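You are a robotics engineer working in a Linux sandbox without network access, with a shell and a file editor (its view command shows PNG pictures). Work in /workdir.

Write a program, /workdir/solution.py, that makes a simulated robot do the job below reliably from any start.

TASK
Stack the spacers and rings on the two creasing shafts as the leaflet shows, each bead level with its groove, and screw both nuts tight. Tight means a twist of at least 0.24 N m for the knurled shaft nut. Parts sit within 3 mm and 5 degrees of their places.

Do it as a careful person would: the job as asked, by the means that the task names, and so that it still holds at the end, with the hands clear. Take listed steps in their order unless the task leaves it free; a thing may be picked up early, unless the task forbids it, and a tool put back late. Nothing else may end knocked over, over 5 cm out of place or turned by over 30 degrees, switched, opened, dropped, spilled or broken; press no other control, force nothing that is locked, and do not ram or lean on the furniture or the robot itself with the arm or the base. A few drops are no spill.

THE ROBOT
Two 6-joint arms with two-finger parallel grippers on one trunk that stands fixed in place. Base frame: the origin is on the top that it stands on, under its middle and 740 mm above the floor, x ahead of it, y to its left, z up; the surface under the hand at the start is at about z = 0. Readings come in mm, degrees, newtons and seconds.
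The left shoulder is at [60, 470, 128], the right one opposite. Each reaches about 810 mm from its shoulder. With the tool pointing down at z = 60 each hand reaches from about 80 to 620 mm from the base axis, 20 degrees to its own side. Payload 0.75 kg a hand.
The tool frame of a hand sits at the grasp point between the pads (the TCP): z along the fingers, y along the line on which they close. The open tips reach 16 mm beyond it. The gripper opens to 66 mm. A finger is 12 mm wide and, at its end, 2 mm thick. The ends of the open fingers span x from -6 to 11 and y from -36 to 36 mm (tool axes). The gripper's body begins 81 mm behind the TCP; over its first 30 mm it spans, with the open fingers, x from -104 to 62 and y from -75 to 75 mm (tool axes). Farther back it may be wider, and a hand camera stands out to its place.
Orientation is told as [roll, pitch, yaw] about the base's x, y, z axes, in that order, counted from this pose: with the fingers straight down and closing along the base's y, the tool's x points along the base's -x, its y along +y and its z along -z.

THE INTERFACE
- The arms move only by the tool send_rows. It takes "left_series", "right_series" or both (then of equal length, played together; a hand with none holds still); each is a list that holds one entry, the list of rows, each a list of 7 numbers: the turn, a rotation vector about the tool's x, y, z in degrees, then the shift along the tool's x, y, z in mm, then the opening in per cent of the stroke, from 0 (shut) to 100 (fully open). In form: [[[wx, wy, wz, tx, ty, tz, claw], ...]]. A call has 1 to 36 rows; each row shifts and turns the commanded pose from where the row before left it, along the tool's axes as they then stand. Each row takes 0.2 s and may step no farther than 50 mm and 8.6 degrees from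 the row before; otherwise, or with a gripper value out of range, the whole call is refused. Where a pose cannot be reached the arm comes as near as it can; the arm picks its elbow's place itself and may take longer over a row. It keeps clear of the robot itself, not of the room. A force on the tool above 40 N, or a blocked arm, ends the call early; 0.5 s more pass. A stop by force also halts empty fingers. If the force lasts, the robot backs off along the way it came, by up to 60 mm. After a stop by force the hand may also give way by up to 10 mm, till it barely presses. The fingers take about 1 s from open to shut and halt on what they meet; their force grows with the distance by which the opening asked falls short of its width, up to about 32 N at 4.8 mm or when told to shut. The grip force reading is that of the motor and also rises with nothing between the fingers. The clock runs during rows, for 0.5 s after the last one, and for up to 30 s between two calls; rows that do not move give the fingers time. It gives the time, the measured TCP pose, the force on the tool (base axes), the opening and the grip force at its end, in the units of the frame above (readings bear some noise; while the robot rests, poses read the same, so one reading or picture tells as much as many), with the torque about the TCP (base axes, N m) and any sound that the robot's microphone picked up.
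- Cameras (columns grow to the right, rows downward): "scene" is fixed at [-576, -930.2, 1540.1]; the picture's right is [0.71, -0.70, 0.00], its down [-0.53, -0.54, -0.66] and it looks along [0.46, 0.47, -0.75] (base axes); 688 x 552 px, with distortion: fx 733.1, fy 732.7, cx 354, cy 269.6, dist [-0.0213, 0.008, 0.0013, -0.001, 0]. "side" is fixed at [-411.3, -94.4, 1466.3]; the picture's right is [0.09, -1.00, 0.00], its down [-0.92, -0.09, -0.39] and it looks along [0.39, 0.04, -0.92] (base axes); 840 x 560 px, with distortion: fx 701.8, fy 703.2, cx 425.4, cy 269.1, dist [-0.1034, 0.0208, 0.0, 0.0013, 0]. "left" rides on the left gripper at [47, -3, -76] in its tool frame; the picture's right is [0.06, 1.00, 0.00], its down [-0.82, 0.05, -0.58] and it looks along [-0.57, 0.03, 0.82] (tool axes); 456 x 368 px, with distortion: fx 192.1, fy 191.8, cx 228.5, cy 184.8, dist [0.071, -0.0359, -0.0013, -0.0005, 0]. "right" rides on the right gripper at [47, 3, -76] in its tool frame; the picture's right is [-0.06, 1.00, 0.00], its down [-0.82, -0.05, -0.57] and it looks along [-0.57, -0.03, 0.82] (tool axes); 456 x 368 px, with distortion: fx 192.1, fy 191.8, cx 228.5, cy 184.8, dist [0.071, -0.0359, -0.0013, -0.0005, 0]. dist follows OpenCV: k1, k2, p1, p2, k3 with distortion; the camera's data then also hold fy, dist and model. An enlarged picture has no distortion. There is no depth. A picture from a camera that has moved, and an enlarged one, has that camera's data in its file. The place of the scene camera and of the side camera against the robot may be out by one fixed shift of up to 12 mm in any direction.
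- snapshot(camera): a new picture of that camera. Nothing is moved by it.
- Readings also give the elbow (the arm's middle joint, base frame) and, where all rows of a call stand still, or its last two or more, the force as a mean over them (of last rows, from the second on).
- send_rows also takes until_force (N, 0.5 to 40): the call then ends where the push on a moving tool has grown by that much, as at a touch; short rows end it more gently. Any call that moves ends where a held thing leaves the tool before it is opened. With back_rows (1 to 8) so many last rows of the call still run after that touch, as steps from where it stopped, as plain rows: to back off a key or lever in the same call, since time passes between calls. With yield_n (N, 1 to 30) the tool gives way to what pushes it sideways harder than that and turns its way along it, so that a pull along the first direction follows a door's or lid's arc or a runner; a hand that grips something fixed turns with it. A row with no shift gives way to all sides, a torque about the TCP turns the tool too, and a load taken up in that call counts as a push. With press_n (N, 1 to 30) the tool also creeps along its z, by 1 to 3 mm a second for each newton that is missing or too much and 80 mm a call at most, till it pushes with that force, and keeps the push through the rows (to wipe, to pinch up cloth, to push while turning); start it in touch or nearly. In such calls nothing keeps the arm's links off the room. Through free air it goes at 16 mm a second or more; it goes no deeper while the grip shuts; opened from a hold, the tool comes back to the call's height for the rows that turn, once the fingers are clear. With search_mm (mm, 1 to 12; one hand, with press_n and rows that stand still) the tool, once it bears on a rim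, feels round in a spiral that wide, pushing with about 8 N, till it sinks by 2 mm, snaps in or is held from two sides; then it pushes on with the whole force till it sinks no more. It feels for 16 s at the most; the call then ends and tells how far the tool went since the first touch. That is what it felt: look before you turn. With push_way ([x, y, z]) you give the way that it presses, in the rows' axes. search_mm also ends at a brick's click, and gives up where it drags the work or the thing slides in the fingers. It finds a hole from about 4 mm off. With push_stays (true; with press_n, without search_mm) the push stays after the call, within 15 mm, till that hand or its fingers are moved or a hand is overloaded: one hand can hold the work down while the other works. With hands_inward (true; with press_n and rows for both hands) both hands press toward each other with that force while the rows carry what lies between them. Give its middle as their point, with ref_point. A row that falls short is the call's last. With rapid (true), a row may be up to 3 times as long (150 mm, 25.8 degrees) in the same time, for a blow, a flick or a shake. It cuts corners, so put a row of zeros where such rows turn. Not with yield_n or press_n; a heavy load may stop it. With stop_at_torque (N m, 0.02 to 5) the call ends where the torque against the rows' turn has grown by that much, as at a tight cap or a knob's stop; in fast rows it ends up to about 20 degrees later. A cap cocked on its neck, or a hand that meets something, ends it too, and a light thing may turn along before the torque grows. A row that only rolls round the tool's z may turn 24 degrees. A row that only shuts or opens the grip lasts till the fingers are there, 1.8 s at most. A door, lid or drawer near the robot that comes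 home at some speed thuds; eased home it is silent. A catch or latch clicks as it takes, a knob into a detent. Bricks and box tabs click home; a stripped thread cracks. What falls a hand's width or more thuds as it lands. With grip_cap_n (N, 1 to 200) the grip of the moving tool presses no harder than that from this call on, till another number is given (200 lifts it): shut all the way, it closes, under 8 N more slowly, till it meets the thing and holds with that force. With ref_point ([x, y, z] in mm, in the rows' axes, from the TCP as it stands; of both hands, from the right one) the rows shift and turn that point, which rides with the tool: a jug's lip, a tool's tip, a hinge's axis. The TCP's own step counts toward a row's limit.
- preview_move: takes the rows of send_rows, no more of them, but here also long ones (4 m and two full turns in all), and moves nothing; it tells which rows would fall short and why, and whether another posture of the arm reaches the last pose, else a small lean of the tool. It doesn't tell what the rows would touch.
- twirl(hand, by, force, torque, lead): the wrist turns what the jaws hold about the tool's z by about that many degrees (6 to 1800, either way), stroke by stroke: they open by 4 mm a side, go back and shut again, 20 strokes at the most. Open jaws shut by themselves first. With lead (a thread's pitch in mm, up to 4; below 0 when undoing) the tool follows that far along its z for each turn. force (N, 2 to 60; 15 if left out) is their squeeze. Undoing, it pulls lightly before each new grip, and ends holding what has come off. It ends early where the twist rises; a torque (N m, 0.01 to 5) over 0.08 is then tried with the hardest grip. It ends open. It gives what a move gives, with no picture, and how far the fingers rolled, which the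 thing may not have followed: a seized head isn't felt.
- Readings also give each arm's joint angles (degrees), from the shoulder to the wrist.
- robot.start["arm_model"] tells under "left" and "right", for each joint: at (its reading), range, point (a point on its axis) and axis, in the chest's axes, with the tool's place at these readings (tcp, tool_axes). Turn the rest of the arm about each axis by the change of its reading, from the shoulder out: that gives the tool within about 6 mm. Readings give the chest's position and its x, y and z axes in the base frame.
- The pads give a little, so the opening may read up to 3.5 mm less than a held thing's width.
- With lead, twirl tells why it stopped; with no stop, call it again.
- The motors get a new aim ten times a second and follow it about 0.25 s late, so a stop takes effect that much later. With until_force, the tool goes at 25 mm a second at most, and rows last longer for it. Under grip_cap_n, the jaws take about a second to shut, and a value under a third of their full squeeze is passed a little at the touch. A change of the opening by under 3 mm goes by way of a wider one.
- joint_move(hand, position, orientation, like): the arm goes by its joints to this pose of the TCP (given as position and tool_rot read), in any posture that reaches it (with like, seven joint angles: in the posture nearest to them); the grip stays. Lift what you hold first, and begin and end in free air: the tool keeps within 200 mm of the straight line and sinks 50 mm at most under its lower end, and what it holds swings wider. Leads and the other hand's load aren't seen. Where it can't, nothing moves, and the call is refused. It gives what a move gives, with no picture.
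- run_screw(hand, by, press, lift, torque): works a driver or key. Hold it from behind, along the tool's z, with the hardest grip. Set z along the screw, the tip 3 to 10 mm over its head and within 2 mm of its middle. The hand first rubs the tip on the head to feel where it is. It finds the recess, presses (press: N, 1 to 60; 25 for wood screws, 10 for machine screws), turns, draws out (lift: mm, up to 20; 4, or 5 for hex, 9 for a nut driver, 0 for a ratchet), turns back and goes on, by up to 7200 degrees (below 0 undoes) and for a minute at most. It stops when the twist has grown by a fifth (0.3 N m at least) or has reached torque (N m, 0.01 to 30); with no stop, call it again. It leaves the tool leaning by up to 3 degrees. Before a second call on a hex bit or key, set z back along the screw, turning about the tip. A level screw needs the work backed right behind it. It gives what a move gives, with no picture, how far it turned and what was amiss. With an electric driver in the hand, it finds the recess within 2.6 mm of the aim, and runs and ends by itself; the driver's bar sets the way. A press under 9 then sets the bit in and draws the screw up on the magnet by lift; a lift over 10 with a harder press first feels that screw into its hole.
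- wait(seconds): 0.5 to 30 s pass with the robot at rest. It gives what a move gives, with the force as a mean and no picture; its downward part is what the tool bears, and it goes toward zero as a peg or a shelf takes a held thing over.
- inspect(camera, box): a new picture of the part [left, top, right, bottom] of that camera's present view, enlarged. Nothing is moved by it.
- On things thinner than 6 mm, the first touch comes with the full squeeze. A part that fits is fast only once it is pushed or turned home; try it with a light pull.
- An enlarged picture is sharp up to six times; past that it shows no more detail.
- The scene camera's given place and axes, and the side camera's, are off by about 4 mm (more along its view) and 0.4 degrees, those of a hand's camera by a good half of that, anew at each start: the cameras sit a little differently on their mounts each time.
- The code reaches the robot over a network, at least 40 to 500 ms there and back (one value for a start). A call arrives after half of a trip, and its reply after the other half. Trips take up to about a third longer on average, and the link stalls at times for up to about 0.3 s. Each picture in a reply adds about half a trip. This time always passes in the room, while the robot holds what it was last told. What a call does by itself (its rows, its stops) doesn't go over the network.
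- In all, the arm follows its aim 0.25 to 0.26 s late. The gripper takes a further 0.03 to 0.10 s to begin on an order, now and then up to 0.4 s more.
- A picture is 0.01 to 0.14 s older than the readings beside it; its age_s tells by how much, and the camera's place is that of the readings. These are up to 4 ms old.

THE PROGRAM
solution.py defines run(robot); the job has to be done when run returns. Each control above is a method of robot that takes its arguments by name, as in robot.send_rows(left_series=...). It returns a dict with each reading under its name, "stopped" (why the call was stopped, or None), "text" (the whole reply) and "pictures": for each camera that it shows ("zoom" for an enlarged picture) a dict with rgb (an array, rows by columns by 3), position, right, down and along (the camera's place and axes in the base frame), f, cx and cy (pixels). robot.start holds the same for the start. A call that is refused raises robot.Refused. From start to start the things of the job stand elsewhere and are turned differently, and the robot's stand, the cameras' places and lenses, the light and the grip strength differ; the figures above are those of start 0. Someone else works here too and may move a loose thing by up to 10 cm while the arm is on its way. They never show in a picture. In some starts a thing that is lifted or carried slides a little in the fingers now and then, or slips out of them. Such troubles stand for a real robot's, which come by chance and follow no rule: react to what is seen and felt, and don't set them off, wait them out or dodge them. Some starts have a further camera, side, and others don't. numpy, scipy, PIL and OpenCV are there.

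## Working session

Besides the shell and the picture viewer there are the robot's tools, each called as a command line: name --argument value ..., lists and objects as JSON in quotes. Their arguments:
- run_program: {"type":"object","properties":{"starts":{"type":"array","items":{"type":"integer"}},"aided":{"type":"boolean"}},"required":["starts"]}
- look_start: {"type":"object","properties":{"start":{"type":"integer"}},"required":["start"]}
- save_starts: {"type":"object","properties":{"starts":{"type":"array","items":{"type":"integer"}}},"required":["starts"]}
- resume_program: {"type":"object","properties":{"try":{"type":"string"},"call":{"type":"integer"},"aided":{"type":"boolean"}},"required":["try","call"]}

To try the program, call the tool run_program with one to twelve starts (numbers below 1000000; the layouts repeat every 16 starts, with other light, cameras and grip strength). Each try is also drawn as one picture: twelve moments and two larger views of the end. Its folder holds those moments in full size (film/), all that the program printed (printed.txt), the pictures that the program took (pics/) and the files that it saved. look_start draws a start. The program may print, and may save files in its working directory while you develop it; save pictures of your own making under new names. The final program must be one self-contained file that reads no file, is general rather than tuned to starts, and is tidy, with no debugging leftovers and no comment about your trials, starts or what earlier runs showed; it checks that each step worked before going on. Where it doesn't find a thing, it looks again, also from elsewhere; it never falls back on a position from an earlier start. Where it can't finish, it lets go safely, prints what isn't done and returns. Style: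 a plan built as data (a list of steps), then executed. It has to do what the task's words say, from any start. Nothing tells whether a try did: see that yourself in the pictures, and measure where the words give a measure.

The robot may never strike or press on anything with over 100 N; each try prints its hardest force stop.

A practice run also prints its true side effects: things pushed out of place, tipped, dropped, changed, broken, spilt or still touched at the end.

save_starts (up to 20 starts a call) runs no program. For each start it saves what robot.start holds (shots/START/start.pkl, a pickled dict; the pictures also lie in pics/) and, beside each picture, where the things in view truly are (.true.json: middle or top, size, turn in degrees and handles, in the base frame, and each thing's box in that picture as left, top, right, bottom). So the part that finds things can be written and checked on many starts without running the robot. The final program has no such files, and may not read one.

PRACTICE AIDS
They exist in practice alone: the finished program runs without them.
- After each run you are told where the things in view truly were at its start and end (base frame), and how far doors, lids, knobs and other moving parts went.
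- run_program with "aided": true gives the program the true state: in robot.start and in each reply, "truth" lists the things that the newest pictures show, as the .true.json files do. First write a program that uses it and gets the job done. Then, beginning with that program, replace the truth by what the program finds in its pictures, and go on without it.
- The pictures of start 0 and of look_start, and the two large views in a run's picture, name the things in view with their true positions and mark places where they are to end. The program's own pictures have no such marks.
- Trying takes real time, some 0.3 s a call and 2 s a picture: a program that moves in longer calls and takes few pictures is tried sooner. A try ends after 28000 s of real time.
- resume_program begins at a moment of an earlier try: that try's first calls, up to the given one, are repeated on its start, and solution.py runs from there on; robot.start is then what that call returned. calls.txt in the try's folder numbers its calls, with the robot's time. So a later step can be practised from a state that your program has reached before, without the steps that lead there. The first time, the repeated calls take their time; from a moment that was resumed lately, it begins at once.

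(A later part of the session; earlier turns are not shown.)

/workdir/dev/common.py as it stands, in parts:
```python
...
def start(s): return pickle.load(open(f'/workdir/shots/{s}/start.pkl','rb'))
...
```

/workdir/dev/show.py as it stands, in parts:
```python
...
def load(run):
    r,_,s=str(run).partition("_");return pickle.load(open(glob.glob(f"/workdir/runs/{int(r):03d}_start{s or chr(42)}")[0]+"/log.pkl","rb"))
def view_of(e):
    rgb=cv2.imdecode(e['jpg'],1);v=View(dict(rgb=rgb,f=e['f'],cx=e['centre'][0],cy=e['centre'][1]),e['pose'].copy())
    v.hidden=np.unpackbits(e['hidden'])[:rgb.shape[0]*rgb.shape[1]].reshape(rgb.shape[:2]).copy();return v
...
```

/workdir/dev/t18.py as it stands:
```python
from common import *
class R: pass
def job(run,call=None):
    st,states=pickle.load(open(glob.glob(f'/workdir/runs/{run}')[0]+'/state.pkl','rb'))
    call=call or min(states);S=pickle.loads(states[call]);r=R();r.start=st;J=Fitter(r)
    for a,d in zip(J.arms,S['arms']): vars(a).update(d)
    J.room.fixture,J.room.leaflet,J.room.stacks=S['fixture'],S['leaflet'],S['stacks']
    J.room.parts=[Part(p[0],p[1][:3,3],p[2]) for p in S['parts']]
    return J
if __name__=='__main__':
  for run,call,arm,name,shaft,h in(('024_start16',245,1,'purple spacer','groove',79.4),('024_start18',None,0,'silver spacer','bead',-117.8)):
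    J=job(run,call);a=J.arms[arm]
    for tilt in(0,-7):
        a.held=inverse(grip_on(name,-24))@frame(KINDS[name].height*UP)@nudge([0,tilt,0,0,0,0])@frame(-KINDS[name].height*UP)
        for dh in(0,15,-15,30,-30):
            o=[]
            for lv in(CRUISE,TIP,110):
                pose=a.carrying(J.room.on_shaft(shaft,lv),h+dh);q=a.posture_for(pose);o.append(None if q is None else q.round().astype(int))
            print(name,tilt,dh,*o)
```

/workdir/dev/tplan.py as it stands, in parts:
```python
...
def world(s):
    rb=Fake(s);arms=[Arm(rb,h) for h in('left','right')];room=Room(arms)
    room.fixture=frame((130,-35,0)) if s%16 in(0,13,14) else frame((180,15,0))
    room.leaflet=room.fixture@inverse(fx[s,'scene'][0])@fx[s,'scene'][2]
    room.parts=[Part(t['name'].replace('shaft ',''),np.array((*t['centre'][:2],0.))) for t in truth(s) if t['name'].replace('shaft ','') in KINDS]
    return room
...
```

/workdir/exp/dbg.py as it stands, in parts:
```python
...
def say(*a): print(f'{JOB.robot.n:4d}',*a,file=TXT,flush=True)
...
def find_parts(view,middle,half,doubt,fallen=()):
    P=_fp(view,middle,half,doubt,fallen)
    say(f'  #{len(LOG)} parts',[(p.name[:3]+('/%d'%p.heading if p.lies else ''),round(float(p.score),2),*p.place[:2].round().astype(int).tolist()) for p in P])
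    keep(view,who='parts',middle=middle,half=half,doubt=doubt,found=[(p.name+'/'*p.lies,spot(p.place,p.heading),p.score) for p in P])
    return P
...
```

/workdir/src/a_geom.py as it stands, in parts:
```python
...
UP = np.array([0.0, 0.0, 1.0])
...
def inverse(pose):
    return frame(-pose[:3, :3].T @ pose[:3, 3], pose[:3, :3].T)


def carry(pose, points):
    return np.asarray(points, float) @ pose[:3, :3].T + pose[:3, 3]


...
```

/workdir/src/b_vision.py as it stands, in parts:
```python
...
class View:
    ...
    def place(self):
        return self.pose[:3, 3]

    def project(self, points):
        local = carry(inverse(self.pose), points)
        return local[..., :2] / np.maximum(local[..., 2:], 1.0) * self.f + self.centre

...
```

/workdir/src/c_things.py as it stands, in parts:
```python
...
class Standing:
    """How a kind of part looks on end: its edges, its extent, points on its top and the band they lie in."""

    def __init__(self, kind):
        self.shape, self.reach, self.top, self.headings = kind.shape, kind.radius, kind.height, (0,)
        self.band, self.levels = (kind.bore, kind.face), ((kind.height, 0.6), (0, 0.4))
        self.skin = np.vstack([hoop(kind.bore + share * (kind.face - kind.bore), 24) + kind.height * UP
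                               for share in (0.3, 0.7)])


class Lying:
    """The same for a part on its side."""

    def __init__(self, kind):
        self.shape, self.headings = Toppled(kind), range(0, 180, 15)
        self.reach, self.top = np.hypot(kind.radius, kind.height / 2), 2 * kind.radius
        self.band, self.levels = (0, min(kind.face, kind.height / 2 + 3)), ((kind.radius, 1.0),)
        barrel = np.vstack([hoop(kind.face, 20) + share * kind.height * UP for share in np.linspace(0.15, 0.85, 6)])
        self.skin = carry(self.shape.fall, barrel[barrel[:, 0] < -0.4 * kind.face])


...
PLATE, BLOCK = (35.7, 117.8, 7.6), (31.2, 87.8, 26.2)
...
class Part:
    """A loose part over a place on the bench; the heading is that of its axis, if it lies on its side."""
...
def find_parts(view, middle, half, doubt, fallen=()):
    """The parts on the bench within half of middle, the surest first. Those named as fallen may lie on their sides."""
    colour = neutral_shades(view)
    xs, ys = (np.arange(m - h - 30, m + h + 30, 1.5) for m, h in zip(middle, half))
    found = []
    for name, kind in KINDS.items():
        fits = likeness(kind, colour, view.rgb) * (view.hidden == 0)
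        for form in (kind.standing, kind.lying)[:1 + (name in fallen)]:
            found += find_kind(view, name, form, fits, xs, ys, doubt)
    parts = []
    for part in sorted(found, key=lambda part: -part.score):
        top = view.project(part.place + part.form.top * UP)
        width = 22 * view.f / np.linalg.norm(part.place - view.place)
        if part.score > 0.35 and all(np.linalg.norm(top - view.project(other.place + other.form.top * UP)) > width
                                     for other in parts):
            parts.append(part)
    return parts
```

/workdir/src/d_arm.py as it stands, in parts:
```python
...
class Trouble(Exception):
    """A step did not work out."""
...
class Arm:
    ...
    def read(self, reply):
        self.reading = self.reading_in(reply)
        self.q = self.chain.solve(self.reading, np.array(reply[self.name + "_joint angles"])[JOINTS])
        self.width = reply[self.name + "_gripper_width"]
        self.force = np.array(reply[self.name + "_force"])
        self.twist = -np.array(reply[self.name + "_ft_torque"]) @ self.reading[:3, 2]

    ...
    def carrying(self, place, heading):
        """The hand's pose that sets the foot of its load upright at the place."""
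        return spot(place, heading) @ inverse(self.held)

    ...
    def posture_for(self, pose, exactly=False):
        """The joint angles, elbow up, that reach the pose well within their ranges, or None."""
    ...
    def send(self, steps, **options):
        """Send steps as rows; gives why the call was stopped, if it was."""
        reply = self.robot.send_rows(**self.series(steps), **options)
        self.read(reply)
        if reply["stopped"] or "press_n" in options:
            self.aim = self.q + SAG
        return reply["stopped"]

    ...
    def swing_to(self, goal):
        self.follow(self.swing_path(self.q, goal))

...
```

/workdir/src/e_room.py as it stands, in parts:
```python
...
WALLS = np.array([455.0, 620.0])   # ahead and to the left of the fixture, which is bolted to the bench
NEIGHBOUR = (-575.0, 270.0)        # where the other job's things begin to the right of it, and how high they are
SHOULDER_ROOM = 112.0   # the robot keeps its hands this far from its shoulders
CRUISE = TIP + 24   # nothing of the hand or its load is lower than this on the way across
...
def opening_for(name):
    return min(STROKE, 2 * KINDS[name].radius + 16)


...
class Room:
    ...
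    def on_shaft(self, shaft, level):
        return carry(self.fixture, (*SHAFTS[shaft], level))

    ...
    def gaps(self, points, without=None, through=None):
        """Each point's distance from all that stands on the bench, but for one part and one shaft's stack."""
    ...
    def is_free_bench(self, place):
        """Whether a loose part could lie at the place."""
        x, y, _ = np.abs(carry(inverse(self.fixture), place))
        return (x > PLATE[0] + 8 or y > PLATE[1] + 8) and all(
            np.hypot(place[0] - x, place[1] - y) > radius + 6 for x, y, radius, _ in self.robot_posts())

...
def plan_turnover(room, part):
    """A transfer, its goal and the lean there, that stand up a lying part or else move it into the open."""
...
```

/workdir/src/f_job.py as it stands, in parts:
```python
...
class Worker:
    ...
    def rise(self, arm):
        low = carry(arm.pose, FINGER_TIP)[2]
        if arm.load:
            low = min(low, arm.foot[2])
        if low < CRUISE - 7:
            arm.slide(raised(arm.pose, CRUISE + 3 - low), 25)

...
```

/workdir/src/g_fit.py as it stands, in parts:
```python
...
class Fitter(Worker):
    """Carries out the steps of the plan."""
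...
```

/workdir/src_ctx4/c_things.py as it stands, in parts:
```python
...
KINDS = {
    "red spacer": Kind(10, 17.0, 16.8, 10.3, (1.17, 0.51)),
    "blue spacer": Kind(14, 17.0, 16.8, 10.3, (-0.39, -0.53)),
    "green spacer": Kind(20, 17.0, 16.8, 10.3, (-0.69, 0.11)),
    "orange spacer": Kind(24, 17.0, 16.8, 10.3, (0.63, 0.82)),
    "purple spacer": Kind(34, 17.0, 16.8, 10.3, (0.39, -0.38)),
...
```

View /workdir/dev/a.png

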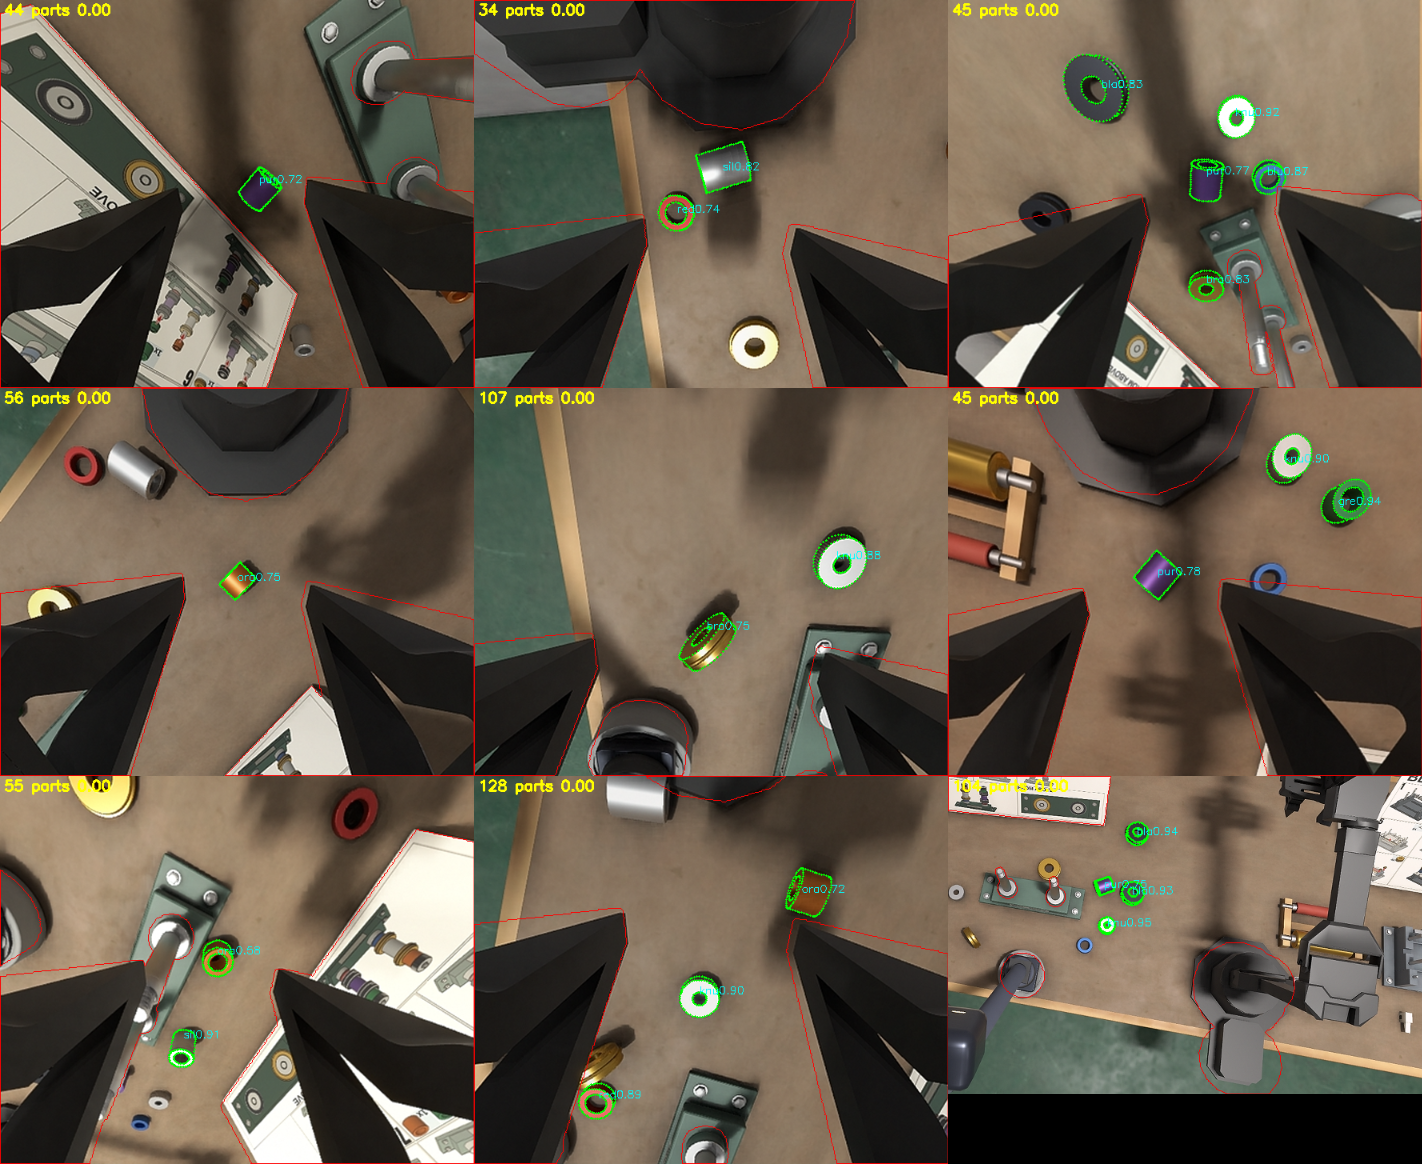

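```bash
cd /workdir/dev; cat > t20.py <<'E'
from show import *
from t18 import job
for r in sys.argv[1:]:
    L=load(r);a,b=r.split('_');J=job(f'0{a}_start{b}');n=0;bad=[]
    ids=[i for i,e in enumerate(L) if e['who']=='parts']
    for i in ids[:6]+ids[6::2][:6]:
        e=L[i];v=view_of(e);P=[p for p in find_parts(v,e['middle'],e['half'],(.7,.7,10,9,9,2),tuple(KINDS)) if J.room.is_free_bench(p.place)];n+=1
        old=[(x[0],x[1][:3,3]) for x in e['found'] if J.room.is_free_bench(x[1][:3,3])]
        for p in P:
            if p.lies or not any(o[0]==p.name and np.linalg.norm(o[1]-p.place)<3 for o in old): bad.append((i,'new',p.name[:3],p.lies,round(float(p.score),2),p.place[:2].round().astype(int).tolist()))
        for o in old:
            if not any(o[0]==p.name and np.linalg.norm(o[1]-p.place)<3 for p in P): bad.append((i,'lost',o[0][:3],o[1][:2].round().astype(int).tolist()))
    print(r,n,bad,flush=True)
E
export OMP_NUM_THREADS=1; (python3 t20.py 24_11 24_12 24_15 24_16 > /tmp/a.txt &  python3 t20.py 24_17 24_18 24_19 24_20 > /tmp/b.txt; wait); cat /tmp/a.txt /tmp/b.txt
```

```text
24_11 12 [(18, 'new', 'bla', True, 0.55, [184, -430]), (18, 'new', 'bla', True, 0.45, [308, -379]), (18, 'new', 'knu', True, 0.41, [373, -383]), (18, 'new', 'bra', True, 0.4, [-55, -342]), (18, 'new', 'knu', True, 0.4, [195, -493]), (18, 'new', 'bra', True, 0.38, [-55, -252]), (18, 'new', 'bra', True, 0.37, [-55, -142]), (19, 'new', 'bla', True, 0.46, [-108, 165]), (19, 'new', 'bra', True, 0.46, [-55, 27]), (19, 'new', 'ora', True, 0.45, [-59, 153]), (19, 'new', 'bra', True, 0.44, [-55, 205]), (19, 'new', 'bra', True, 0.41, [-56, -36]), (19, 'new', 'knu', True, 0.39, [-97, 198]), (19, 'new', 'bra', True, 0.37, [-55, -159]), (19, 'new', 'blu', True, 0.37, [-84, 136]), (20, 'new', 'bla',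 True, 0.53, [-106, 176]), (20, 'new', 'ora', True, 0.5, [-55, 165]), (20, 'new', 'ora', True, 0.48, [-54, 268]), (20, 'new', 'bra', True, 0.45, [-55, 201]), (20, 'new', 'sil', True, 0.4, [-118, 166]), (20, 'new', 'blu', True, 0.39, [-77, 158]), (20, 'new', 'blu', True, 0.37, [-72, 212]), (20, 'new', 'ora', True, 0.36, [-51, 385]), (20, 'new', 'bra', True, 0.36, [-55, 319]), (20, 'new', 'knu', True, 0.36, [-146, 392]), (21, 'new', 'bra', True, 0.54, [-53, -381]), (21, 'new', 'bra', True, 0.52, [-53, -258]), (21, 'new', 'bra', True, 0.51, [-53, -221]), (21, 'new', 'bra', True, 0.51, [-54, -148]), (21, 'new', 'bra', True, 0.51, [-53, -329]), (22, 'new', 'bra', True, 0.54, [-54, -25]), (22, 'new', 'bra', True, 0.51, [-54, -153]), (22, 'new', 'bra', True, 0.49, [-54, 114]), (22, 'new', 'gre', True, 0.43, [-80, 84]), (22, 'new', 'ora', True, 0.4, [-49, 187]), (22, 'new', 'ora', True, 0.37, [-53, -196]), (23, 'new', 'bra', True, 0.54, [-54, 210]), (23, 'new', 'bra', True, 0.49, [-53, 149]), (23, 'new', 'bra', True, 0.44, [-54, 389]), (23, 'new', 'ora', True, 0.43, [-51, 295]), (23, 'new', 'ora', True, 0.4, [-53, 234]), (23, 'new', 'ora', True, 0.4, [-53, 186]), (23, 'new', 'ora', True, 0.4, [-53, 334]), (23, 'new', 'blu', True, 0.37, [-83, 385])]
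24_12 12 [(18, 'new', 'sil', True, 0.65, [251, -334]), (18, 'new', 'knu', True, 0.64, [252, -366]), (18, 'new', 'blu', True, 0.52, [238, -129]), (18, 'new', 'sil', True, 0.52, [285, -312]), (18, 'new', 'bra', True, 0.47, [169, -545]), (18, 'new', 'sil', True, 0.42, [357, -262]), (18, 'new', 'bra', True, 0.39, [212, -546]), (18, 'new', 'sil', True, 0.38, [387, -167]), (19, 'new', 'sil', True, 0.4, [388, -167]), (20, 'new', 'bla', True, 0.44, [-138, 326]), (20, 'new', 'blu', True, 0.41, [-137, 226]), (20, 'new', 'blu', True, 0.4, [-103, 361]), (20, 'new', 'knu', True, 0.39, [-104, 262]), (21, 'new', 'bra', True, 0.55, [-55, -175]), (21, 'new', 'bra', True, 0.53, [-55, -376]), (21, 'new', 'bra', True, 0.52, [-55, -214]), (21, 'new', 'bra', True, 0.52, [-56, -321]), (21, 'new', 'bra', True, 0.5, [-56, -248]), (21, 'new', 'bra', True, 0.47, [-55, -539]), (21, 'new', 'ora', True, 0.43, [204, -543]), (22, 'new', 'bla', True, 0.68, [-78, 167]), (22, 'new', 'bra', True, 0.59, [-55, -22]), (22, 'new', 'bra', True, 0.54, [-55, -199]), (22, 'new', 'bra', True, 0.47, [-52, 147]), (22, 'new', 'ora', True, 0.44, [-50, -78]), (22, 'new', 'ora', True, 0.43, [-50, 110]), (22, 'new', 'sil', True, 0.37, [-114, 85]), (22, 'new', 'bra', True, 0.37, [-51, 197]), (23, 'new', 'bla', True, 0.68, [-77, 170]), (23, 'new', 'bra', True, 0.47, [-52, 146]), (23, 'new', 'bra', True, 0.44, [-55, 359]), (23, 'new', 'ora', True, 0.4, [-49, 401]), (23, 'new', 'bla', True, 0.39, [-107, 185]), (23, 'new', 'bra', True, 0.38, [-51, 198]), (23, 'new', 'bla', True, 0.38, [-73, 388]), (44, 'new', 'ora', True, 0.37, [27, 171])]
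24_15 12 [(18, 'new', 'knu', True, 0.54, [363, -441]), (18, 'new', 'knu', True, 0.51, [182, -393]), (18, 'new', 'knu', True, 0.46, [415, -418]), (18, 'new', 'sil', True, 0.45, [367, -418]), (18, 'new', 'bla', True, 0.45, [200, -413]), (18, 'new', 'sil', True, 0.42, [278, -317]), (18, 'new', 'bra', True, 0.36, [-61, -386]), (19, 'new', 'sil', True, 0.43, [-87, 176]), (19, 'new', 'bla', True, 0.41, [-86, 204]), (19, 'new', 'ora', True, 0.38, [-53, 29]), (19, 'new', 'bra', True, 0.35, [-60, 100]), (20, 'new', 'bla', True, 0.5, [-96, 180]), (20, 'new', 'knu', True, 0.48, [-84, 220]), (20, 'new', 'ora', True, 0.47, [-64, 257]), (20, 'new', 'knu', True, 0.41, [-138, 219]), (20, 'new', 'blu', True, 0.4, [-85, 320]), (20, 'new', 'bra', True, 0.37, [-64, 269]), (21, 'new', 'bra', True, 0.47, [-55, -398]), (21, 'new', 'gre', True, 0.47, [-110, -334]), (21, 'new', 'bra', True, 0.45, [-55, -248]), (21, 'new', 'bra', True, 0.45, [-55, -143]), (21, 'new', 'bra', True, 0.45, [-55, -276]), (21, 'new', 'bra', True, 0.42, [-54, -345]), (22, 'new', 'bra', True, 0.5, [-55, 24]), (22, 'new', 'bra', True, 0.48, [-55, 139]), (22, 'new', 'bra', True, 0.48, [-55, 196]), (22, 'new', 'bra', True, 0.46, [-55, -140]), (22, 'new', 'bra', True, 0.43, [-54, -203]), (22, 'new', 'bra', True, 0.42, [-56, -43]), (22, 'new', 'bla', True, 0.42, [-11, 67]), (22, 'new', 'ora', True, 0.35, [-55, -182]), (23, 'new', 'sil', True, 0.52, [-130, 386]), (23, 'new', 'bra', True, 0.48, [-55, 209]), (23, 'new', 'bra', True, 0.48, [-55, 169]), (23, 'new', 'ora', True, 0.43, [-56, 367]), (23, 'new', 'ora', True, 0.38, [-50, 270]), (23, 'new', 'ora', True, 0.37, [-50, 306]), (23, 'new', 'bra', True, 0.36, [-55, 325])]
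24_16 12 [(18, 'new', 'sil', True, 0.53, [183, -265]), (18, 'new', 'sil', True, 0.48, [204, -224]), (18, 'new', 'sil', True, 0.48, [351, -281]), (18, 'new', 'ora', True, 0.35, [-113, -346]), (19, 'new', 'sil', True, 0.55, [309, 3]), (19, 'new', 'bra', True, 0.55, [107, 198]), (19, 'new', 'sil', True, 0.49, [215, -200]), (19, 'new', 'sil', True, 0.49, [260, -110]), (19, 'new', 'sil', True, 0.48, [308, -69]), (19, 'new', 'bra', True, 0.39, [231, 12]), (19, 'new', 'bra', True, 0.35, [-119, 54]), (19, 'lost', 'sil', [289, -21]), (20, 'new', 'bra', True, 0.4, [111, 211]), (20, 'new', 'ora', True, 0.4, [-116, 183]), (21, 'new', 'knu', True, 0.46, [228, -536]), (21, 'new', 'bra', True, 0.38, [-105, -138]), (21, 'new', 'bra', True, 0.37, [-105, -365]), (21, 'new', 'ora', True, 0.36, [-102, -249]), (21, 'new', 'ora', True, 0.35, [-103, -328]), (21, 'new', 'ora', True, 0.35, [-102, -223]), (21, 'new', 'ora', True, 0.35, [-102, -282]), (21, 'new', 'knu', True, 0.35, [259, -540]), (22, 'new', 'bra', True, 0.48, [-106, -100]), (22, 'new', 'bra', True, 0.48, [-105, -17]), (22, 'new', 'bra', True, 0.47, [-105, -63]), (22, 'new', 'bra', True, 0.47, [-106, -126]), (22, 'new', 'ora', True, 0.44, [-101, 148]), (22, 'new', 'bra', True, 0.41, [-106, -186]), (23, 'new', 'bra', True, 0.5, [-104, 150]), (23, 'new', 'bla', True, 0.48, [-140, 280]), (23, 'new', 'sil', True, 0.39, [-146, 315]), (23, 'new', 'ora', True, 0.38, [-101, 135]), (23, 'new', 'blu', True, 0.36, [-111, 348])]
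24_17 12 [(18, 'new', 'sil', True, 0.42, [315, -235]), (18, 'new', 'sil', True, 0.4, [194, -371]), (19, 'new', 'bla', True, 0.57, [-137, 106]), (19, 'new', 'knu', True, 0.54, [-85, 119]), (19, 'new', 'bla', True, 0.49, [-113, 198]), (19, 'new', 'sil', True, 0.4, [-91, 53]), (19, 'new', 'ora', True, 0.37, [-53, 38]), (20, 'new', 'knu', True, 0.68, [302, 231]), (20, 'new', 'bra', True, 0.51, [-64, 189]), (20, 'new', 'knu', True, 0.48, [-79, 136]), (20, 'new', 'bla', True, 0.47, [-110, 207]), (20, 'new', 'bla', True, 0.46, [-102, 240]), (20, 'new', 'ora', True, 0.45, [-59, 308]), (20, 'new', 'ora', True, 0.39, [-64, 263]), (20, 'new', 'sil', True, 0.38, [-138, 142]), (21, 'new', 'bra', True, 0.55, [-53, -377]), (21, 'new', 'bra', True, 0.5, [-54, -248]), (21, 'new', 'bra', True, 0.5, [-54, -211]), (21, 'new', 'bra', True, 0.5, [-54, -150]), (21, 'new', 'bra', True, 0.5, [-54, -295]), (21, 'new', 'bra', True, 0.49, [-53, -326]), (21, 'new', 'blu', True, 0.36, [-82, -245]), (22, 'new', 'bra', True, 0.55, [-54, 46]), (22, 'new', 'bra', True, 0.52, [-54, 197]), (22, 'new', 'bra', True, 0.51, [-54, 152]), (22, 'new', 'bra', True, 0.51, [-54, -198]), (22, 'new', 'bra', True, 0.5, [-55, -15]), (22, 'new', 'bra', True, 0.44, [-54, -114]), (22, 'new', 'ora', True, 0.37, [-49, -160]), (23, 'new', 'bra', True, 0.52, [-54, 210]), (23, 'new', 'bra', True, 0.52, [-54, 164]), (23, 'new', 'bra', True, 0.47, [-54, 389]), (23, 'new', 'bra', True, 0.43, [-54, 294]), (23, 'new', 'ora', True, 0.38, [-54, 327]), (23, 'new', 'ora', True, 0.37, [-54, 234])]
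24_18 12 [(18, 'new', 'sil', True, 0.61, [363, -403]), (18, 'new', 'knu', True, 0.59, [226, -389]), (18, 'new', 'sil', True, 0.5, [391, -307]), (18, 'new', 'sil', True, 0.48, [362, -319]), (18, 'new', 'sil', False, 0.35, [386, -410]), (18, 'lost', 'bla', [393, -400]), (19, 'new', 'ora', True, 0.76, [259, 209]), (19, 'new', 'knu', True, 0.51, [5, -209]), (19, 'new', 'sil', True, 0.39, [515, -150]), (19, 'new', 'bra', True, 0.38, [109, 209]), (19, 'new', 'knu', True, 0.36, [401, -156]), (19, 'new', 'sil', True, 0.36, [445, -154]), (19, 'lost', 'knu', [8, -207]), (20, 'new', 'blu', True, 0.39, [390, 534]), (20, 'new', 'blu', True, 0.38, [-138, 325]), (20, 'new', 'bra', True, 0.36, [165, 344]), (20, 'new', 'ora', True, 0.36, [-63, 377]), (21, 'new', 'bra', True, 0.55, [-52, -374]), (21, 'new', 'bra', True, 0.49, [-52, -313]), (21, 'new', 'bra', True, 0.49, [-52, -234]), (21, 'new', 'bra', True, 0.49, [-52, -338]), (21, 'new', 'red', True, 0.46, [-54, -139]), (21, 'new', 'red', True, 0.42, [-54, -182]), (21, 'new', 'red', True, 0.42, [-54, -213]), (21, 'new', 'ora', True, 0.41, [-48, -280]), (21, 'new', 'gre', True, 0.4, [-116, -271]), (21, 'new', 'red', True, 0.36, [-54, -258]), (22, 'new', 'bra', True, 0.57, [-53, -42]), (22, 'new', 'knu', True, 0.57, [-1, 123]), (22, 'new', 'bra', True, 0.55, [-53, -80]), (22, 'new', 'bra', True, 0.55, [-53, -136]), (22, 'new', 'bra', True, 0.53, [-52, -179]), (22, 'new', 'knu', True, 0.46, [-16, 163]), (23, 'new', 'ora', True, 0.5, [-48, 280]), (23, 'new', 'knu', True, 0.48, [-15, 147]), (23, 'new', 'sil', True, 0.43, [-82, 375]), (23, 'new', 'ora', True, 0.39, [-47, 386])]
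24_19 12 [(18, 'new', 'blu', True, 0.59, [-117, -154]), (18, 'new', 'gre', True, 0.49, [-139, -150]), (18, 'new', 'blu', True, 0.37, [-93, -204]), (19, 'new', 'blu', True, 0.61, [-106, -179]), (19, 'new', 'gre', True, 0.5, [-140, -147]), (19, 'new', 'gre', True, 0.43, [-97, -109]), (20, 'new', 'knu', True, 0.64, [230, 434]), (20, 'new', 'knu', True, 0.55, [234, 478]), (20, 'new', 'sil', True, 0.49, [434, 380]), (20, 'new', 'sil', True, 0.45, [371, 428]), (20, 'new', 'bla', True, 0.36, [466, 377]), (21, 'new', 'bra', True, 0.53, [-55, -247]), (21, 'new', 'bra', True, 0.53, [-55, -140]), (21, 'new', 'bra', True, 0.53, [-55, -319]), (21, 'new', 'bra', True, 0.53, [-55, -201]), (21, 'new', 'bra', True, 0.52, [-55, -273]), (21, 'new', 'ora', True, 0.44, [-50, -179]), (21, 'new', 'gre', True, 0.43, [-72, -332]), (21, 'new', 'gre', True, 0.4, [-72, -392]), (21, 'new', 'bra', True, 0.39, [-52, -402]), (22, 'new', 'blu', True, 0.76, [498, -93]), (22, 'new', 'bra', True, 0.58, [-55, -48]), (22, 'new', 'bra', True, 0.54, [-55, -148]), (22, 'new', 'bra', True, 0.53, [-55, -195]), (22, 'new', 'bra', True, 0.53, [-55, -174]), (22, 'new', 'ora', True, 0.47, [-50, 182]), (22, 'new', 'ora', True, 0.45, [-50, -104]), (22, 'new', 'gre', True, 0.42, [-72, 117]), (22, 'new', 'ora', True, 0.39, [-50, 101]), (22, 'new', 'bla', True, 0.36, [-133, 193]), (23, 'new', 'sil', True, 0.72, [-82, 309]), (23, 'new', 'knu', True, 0.54, [-126, 210]), (23, 'new', 'ora', True, 0.53, [-50, 274]), (23, 'new', 'bra', True, 0.53, [-55, 193]), (23, 'new', 'ora', True, 0.51, [-49, 315]), (23, 'new', 'bla', True, 0.49, [-72, 363]), (23, 'new', 'gre', True, 0.47, [-72, 141]), (23, 'new', 'gre', True, 0.46, [-72, 173]), (23, 'new', 'ora', True, 0.46, [-50, 176]), (23, 'new', 'bla', True, 0.46, [-121, 256]), (23, 'new',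 'gre', True, 0.44, [-72, 210]), (23, 'new', 'gre', True, 0.43, [-87, 272]), (23, 'new', 'ora', True, 0.42, [-50, 377])]
24_20 12 [(18, 'new', 'bla', True, 0.6, [314, -495]), (18, 'new', 'knu', True, 0.56, [186, -465]), (18, 'new', 'knu', True, 0.54, [175, -426]), (18, 'new', 'knu', True, 0.46, [376, -496]), (18, 'new', 'knu', True, 0.46, [376, -382]), (18, 'new', 'bra', True, 0.43, [-72, -377]), (18, 'new', 'bra', True, 0.38, [-72, -278]), (18, 'new', 'bra', True, 0.38, [-72, -253]), (18, 'new', 'bra', True, 0.38, [-72, -328]), (18, 'new', 'bla', True, 0.37, [335, -504]), (19, 'new', 'bra', True, 0.45, [254, 134]), (19, 'new', 'bra', True, 0.41, [-71, 28]), (19, 'new', 'knu', True, 0.38, [346, -194]), (19, 'new', 'bra', True, 0.37, [-72, -190]), (19, 'new', 'blu', True, 0.36, [-136, 196]), (20, 'new', 'blu', True, 0.5, [-94, 354]), (20, 'new', 'sil', True, 0.47, [-115, 376]), (20, 'new', 'bla', True, 0.46, [-138, 291]), (20, 'new', 'bra', True, 0.46, [224, 144]), (20, 'new', 'blu', True, 0.44, [-106, 324]), (20, 'new', 'ora', True, 0.42, [-70, 379]), (20, 'new', 'blu', True, 0.41, [-137, 195]), (20, 'new', 'bra', True, 0.4, [-71, 172]), (20, 'new', 'knu', True, 0.4, [-89, 267]), (20, 'new', 'bra', True, 0.4, [-71, 208]), (20, 'new', 'ora', True, 0.39, [-67, 275]), (20, 'new', 'bra', True, 0.36, [-71, 238]), (21, 'new', 'red', True, 0.73, [489, -202]), (21, 'new', 'knu', True, 0.62, [363, -505]), (21, 'new', 'sil', True, 0.62, [379, -472]), (21, 'new', 'knu', True, 0.6, [268, -540]), (21, 'new', 'sil', True, 0.48, [327, -541]), (21, 'new', 'sil', True, 0.44, [403, -472]), (21, 'new', 'knu', True, 0.4, [-49, -538]), (21, 'new', 'knu', True, 0.38, [355, -482]), (21, 'new', 'bra', True, 0.36, [-52, -264]), (21, 'new', 'bra', True, 0.36, [-53, -193]), (22, 'new', 'gre', True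, 0.49, [-80, 65]), (22, 'new', 'bra', True, 0.45, [-51, 67]), (22, 'new', 'bra', True, 0.41, [-50, 190]), (22, 'new', 'bra', True, 0.39, [-51, 136]), (22, 'new', 'bra', True, 0.36, [-53, -173]), (22, 'new', 'bra', True, 0.35, [-51, -134]), (23, 'new', 'sil', True, 0.45, [-80, 380]), (23, 'new', 'bra', True, 0.41, [-51, 174]), (23, 'new', 'gre', True, 0.4, [-74, 336]), (23, 'new', 'bra', True, 0.4, [-51, 248]), (117, 'new', 'knu', True, 0.36, [150, -428])]
```

```bash
cd /workdir/dev; cat > t21.py <<'E'
from tplan import *
rng=np.random.default_rng(int(sys.argv[1]));import collections;C=collections.Counter();T=[]
for k in range(70):
    s=int(rng.integers(16));room=world(s);name=rng.choice(['purple spacer','silver spacer','orange spacer','brass bead ring','green spacer'])
    room.parts=[p for p in room.parts if p.name!=name and rng.random()<.6]
    while True:
        pl=np.array([rng.uniform(-30,400),rng.uniform(-400,400),0])
        if room.gaps(pl[None]+5*UP)[0]>KINDS[name].lying.reach: break
    p=Part(name,pl,1,KINDS[name].lying,rng.uniform(0,180));room.parts.append(p);t0=time.time();o=[]
    for _ in range(3):
        try: t,place,lean=plan_turnover(room,p)
        except Trouble: o.append('none');break
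        o.append((t.lean,lean))
        if lean!=t.lean: break
        p.place,p.heading=place,t.put_heading
    T.append(time.time()-t0);C[str(o)]+=1
    if 'none' in o: print(s,name,pl,round(p.heading),'gap',room.gaps(pl[None]+5*UP,without=p)[0].round(),round(T[-1],1))
print(C,np.median(T),max(T))
E
export OMP_NUM_THREADS=1; (python3 t21.py 1 > /tmp/a.txt &  python3 t21.py 2 > /tmp/b.txt; wait); cat /tmp/a.txt /tmp/b.txt
```

```text
9 orange spacer [ 172.92 -180.76    0.  ] 1 gap 28.0 1.6
12 green spacer [ 41.63 332.43   0.  ] 28 gap 35.0 2.3
9 purple spacer [260.4  -62.72   0.  ] 5 gap 26.0 1.5
5 orange spacer [376.22 372.82   0.  ] 179 gap 29.0 1.8
15 orange spacer [391.84 185.64   0.  ] 149 gap 43.0 1.5
15 purple spacer [  42.26 -339.99    0.  ] 157 gap 27.0 2.0
13 brass bead ring [350.57 204.97   0.  ] 166 gap 39.0 1.6
14 purple spacer [203.97 126.86   0.  ] 21 gap 39.0 1.1
6 brass bead ring [ 252.48 -108.05    0.  ] 93 gap 37.0 1.1
11 green spacer [ 62.02 345.71   0.  ] 111 gap 20.0 2.1
Counter({'[(-36, 45)]': 51, "['none']": 10, '[(-25, 45)]': 3, '[(45, -36)]': 3, '[(0, 0), (0, 0), (-36, 45)]': 1, '[(34, -36)]': 1, '[(0, 0), (-36, 45)]': 1}) 0.21747493743896484 2.2738547325134277
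13 green spacer [ 270.83 -173.23    0.  ] 88 gap 21.0 1.6
6 brass bead ring [247.13  73.93   0.  ] 65 gap 31.0 1.1
13 green spacer [55.34 93.22  0.  ] 54 gap 27.0 1.1
7 silver spacer [  26.89 -260.6     0.  ] 127 gap 30.0 2.6
Counter({'[(-36, 45)]': 48, '[(45, -36)]': 9, "['none']": 4, '[(0, 0), (-25, 45)]': 3, '[(0, 0), (-36, 45)]': 2, '[(-25, 45)]': 2, '[(34, -36)]': 1, '[(20, 20), (-36, 45)]': 1}) 0.23903393745422363 2.5858263969421387
```

```bash
cd /workdir; python3 - <<'E'
p='src/c_things.py';s=open(p).read()
s=s.replace('''    """How a kind of part looks on end: its edges, its extent, points on its top and the band they lie in."""
''','''    """How a kind of part looks on end: its edges, its extent, points on its top and the band they lie in."""

    least_score = 0.35
''').replace('''    """The same for a part on its side."""
''','''    """The same for a part on its side, whose plain outline is more easily mistaken."""

    least_score = 0.55
''')
s=s.replace('''        if part.score > 0.35 and all(np.linalg.norm(top - view.project(other.place + other.form.top * UP)) > width
                                     for other in parts):
''','''        if part.score > part.form.least_score and all(
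                np.linalg.norm(top - view.project(other.place + other.form.top * UP)) > width for other in parts):
''')
open(p,'w').write(s)
p='src/e_room.py';s=open(p).read()
s=s.replace('''        x, y, _ = np.abs(carry(inverse(self.fixture), place))
        return (x > PLATE[0] + 8 or y > PLATE[1] + 8) and all(
''','''        x, y, _ = carry(inverse(self.fixture), place)
        return NEAR_EDGE < x and (abs(x) > PLATE[0] + 8 or abs(y) > PLATE[1] + 8) and all(
''')
s=s.replace('''NEIGHBOUR = (''','''NEAR_EDGE = -222.0                 # the bench's edge on the robot's side of it
NEIGHBOUR = (''')
open(p,'w').write(s)
E
cat > exp/e11.py <<'E'
# whole job with parts let fall on the way
_bo=Fitter.bring_over;RNG=None;DROPPED=set()
def bring_over(self,arm,shaft,heading):
    global RNG
    if RNG is None: RNG=np.random.default_rng(int(abs(self.robot.start['left_position'][0]*10+self.robot.start['right_position'][0])))
    key=(shaft,len(self.room.stacks[shaft]))
    if key not in DROPPED and RNG.random()<(.9 if KINDS[arm.load].height>=20 and KINDS[arm.load].radius<20 else .35):
        DROPPED.add(key);self.rise(arm)
        goal=arm.posture_for(arm.carrying(self.room.on_shaft(shaft,CRUISE),heading))
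        if goal is not None:
            mid=arm.q+(goal-arm.q)*RNG.uniform(.05,.6)
            mid[4]=max(15,mid[4]-RNG.choice([0,40,55]))
            arm.swing_to(mid);arm.opening=opening_for(arm.load);say('DROP',arm.load,arm.foot)
            arm.send([np.zeros(6)]);raise Trouble('dropped')
    DROPPED.add(key)
    _bo(self,arm,shaft,heading)
Fitter.bring_over=bring_over
E
./build.sh "src/z_main.py exp/dbg.py exp/e11.py"
```

```text
1848 solution.py
```

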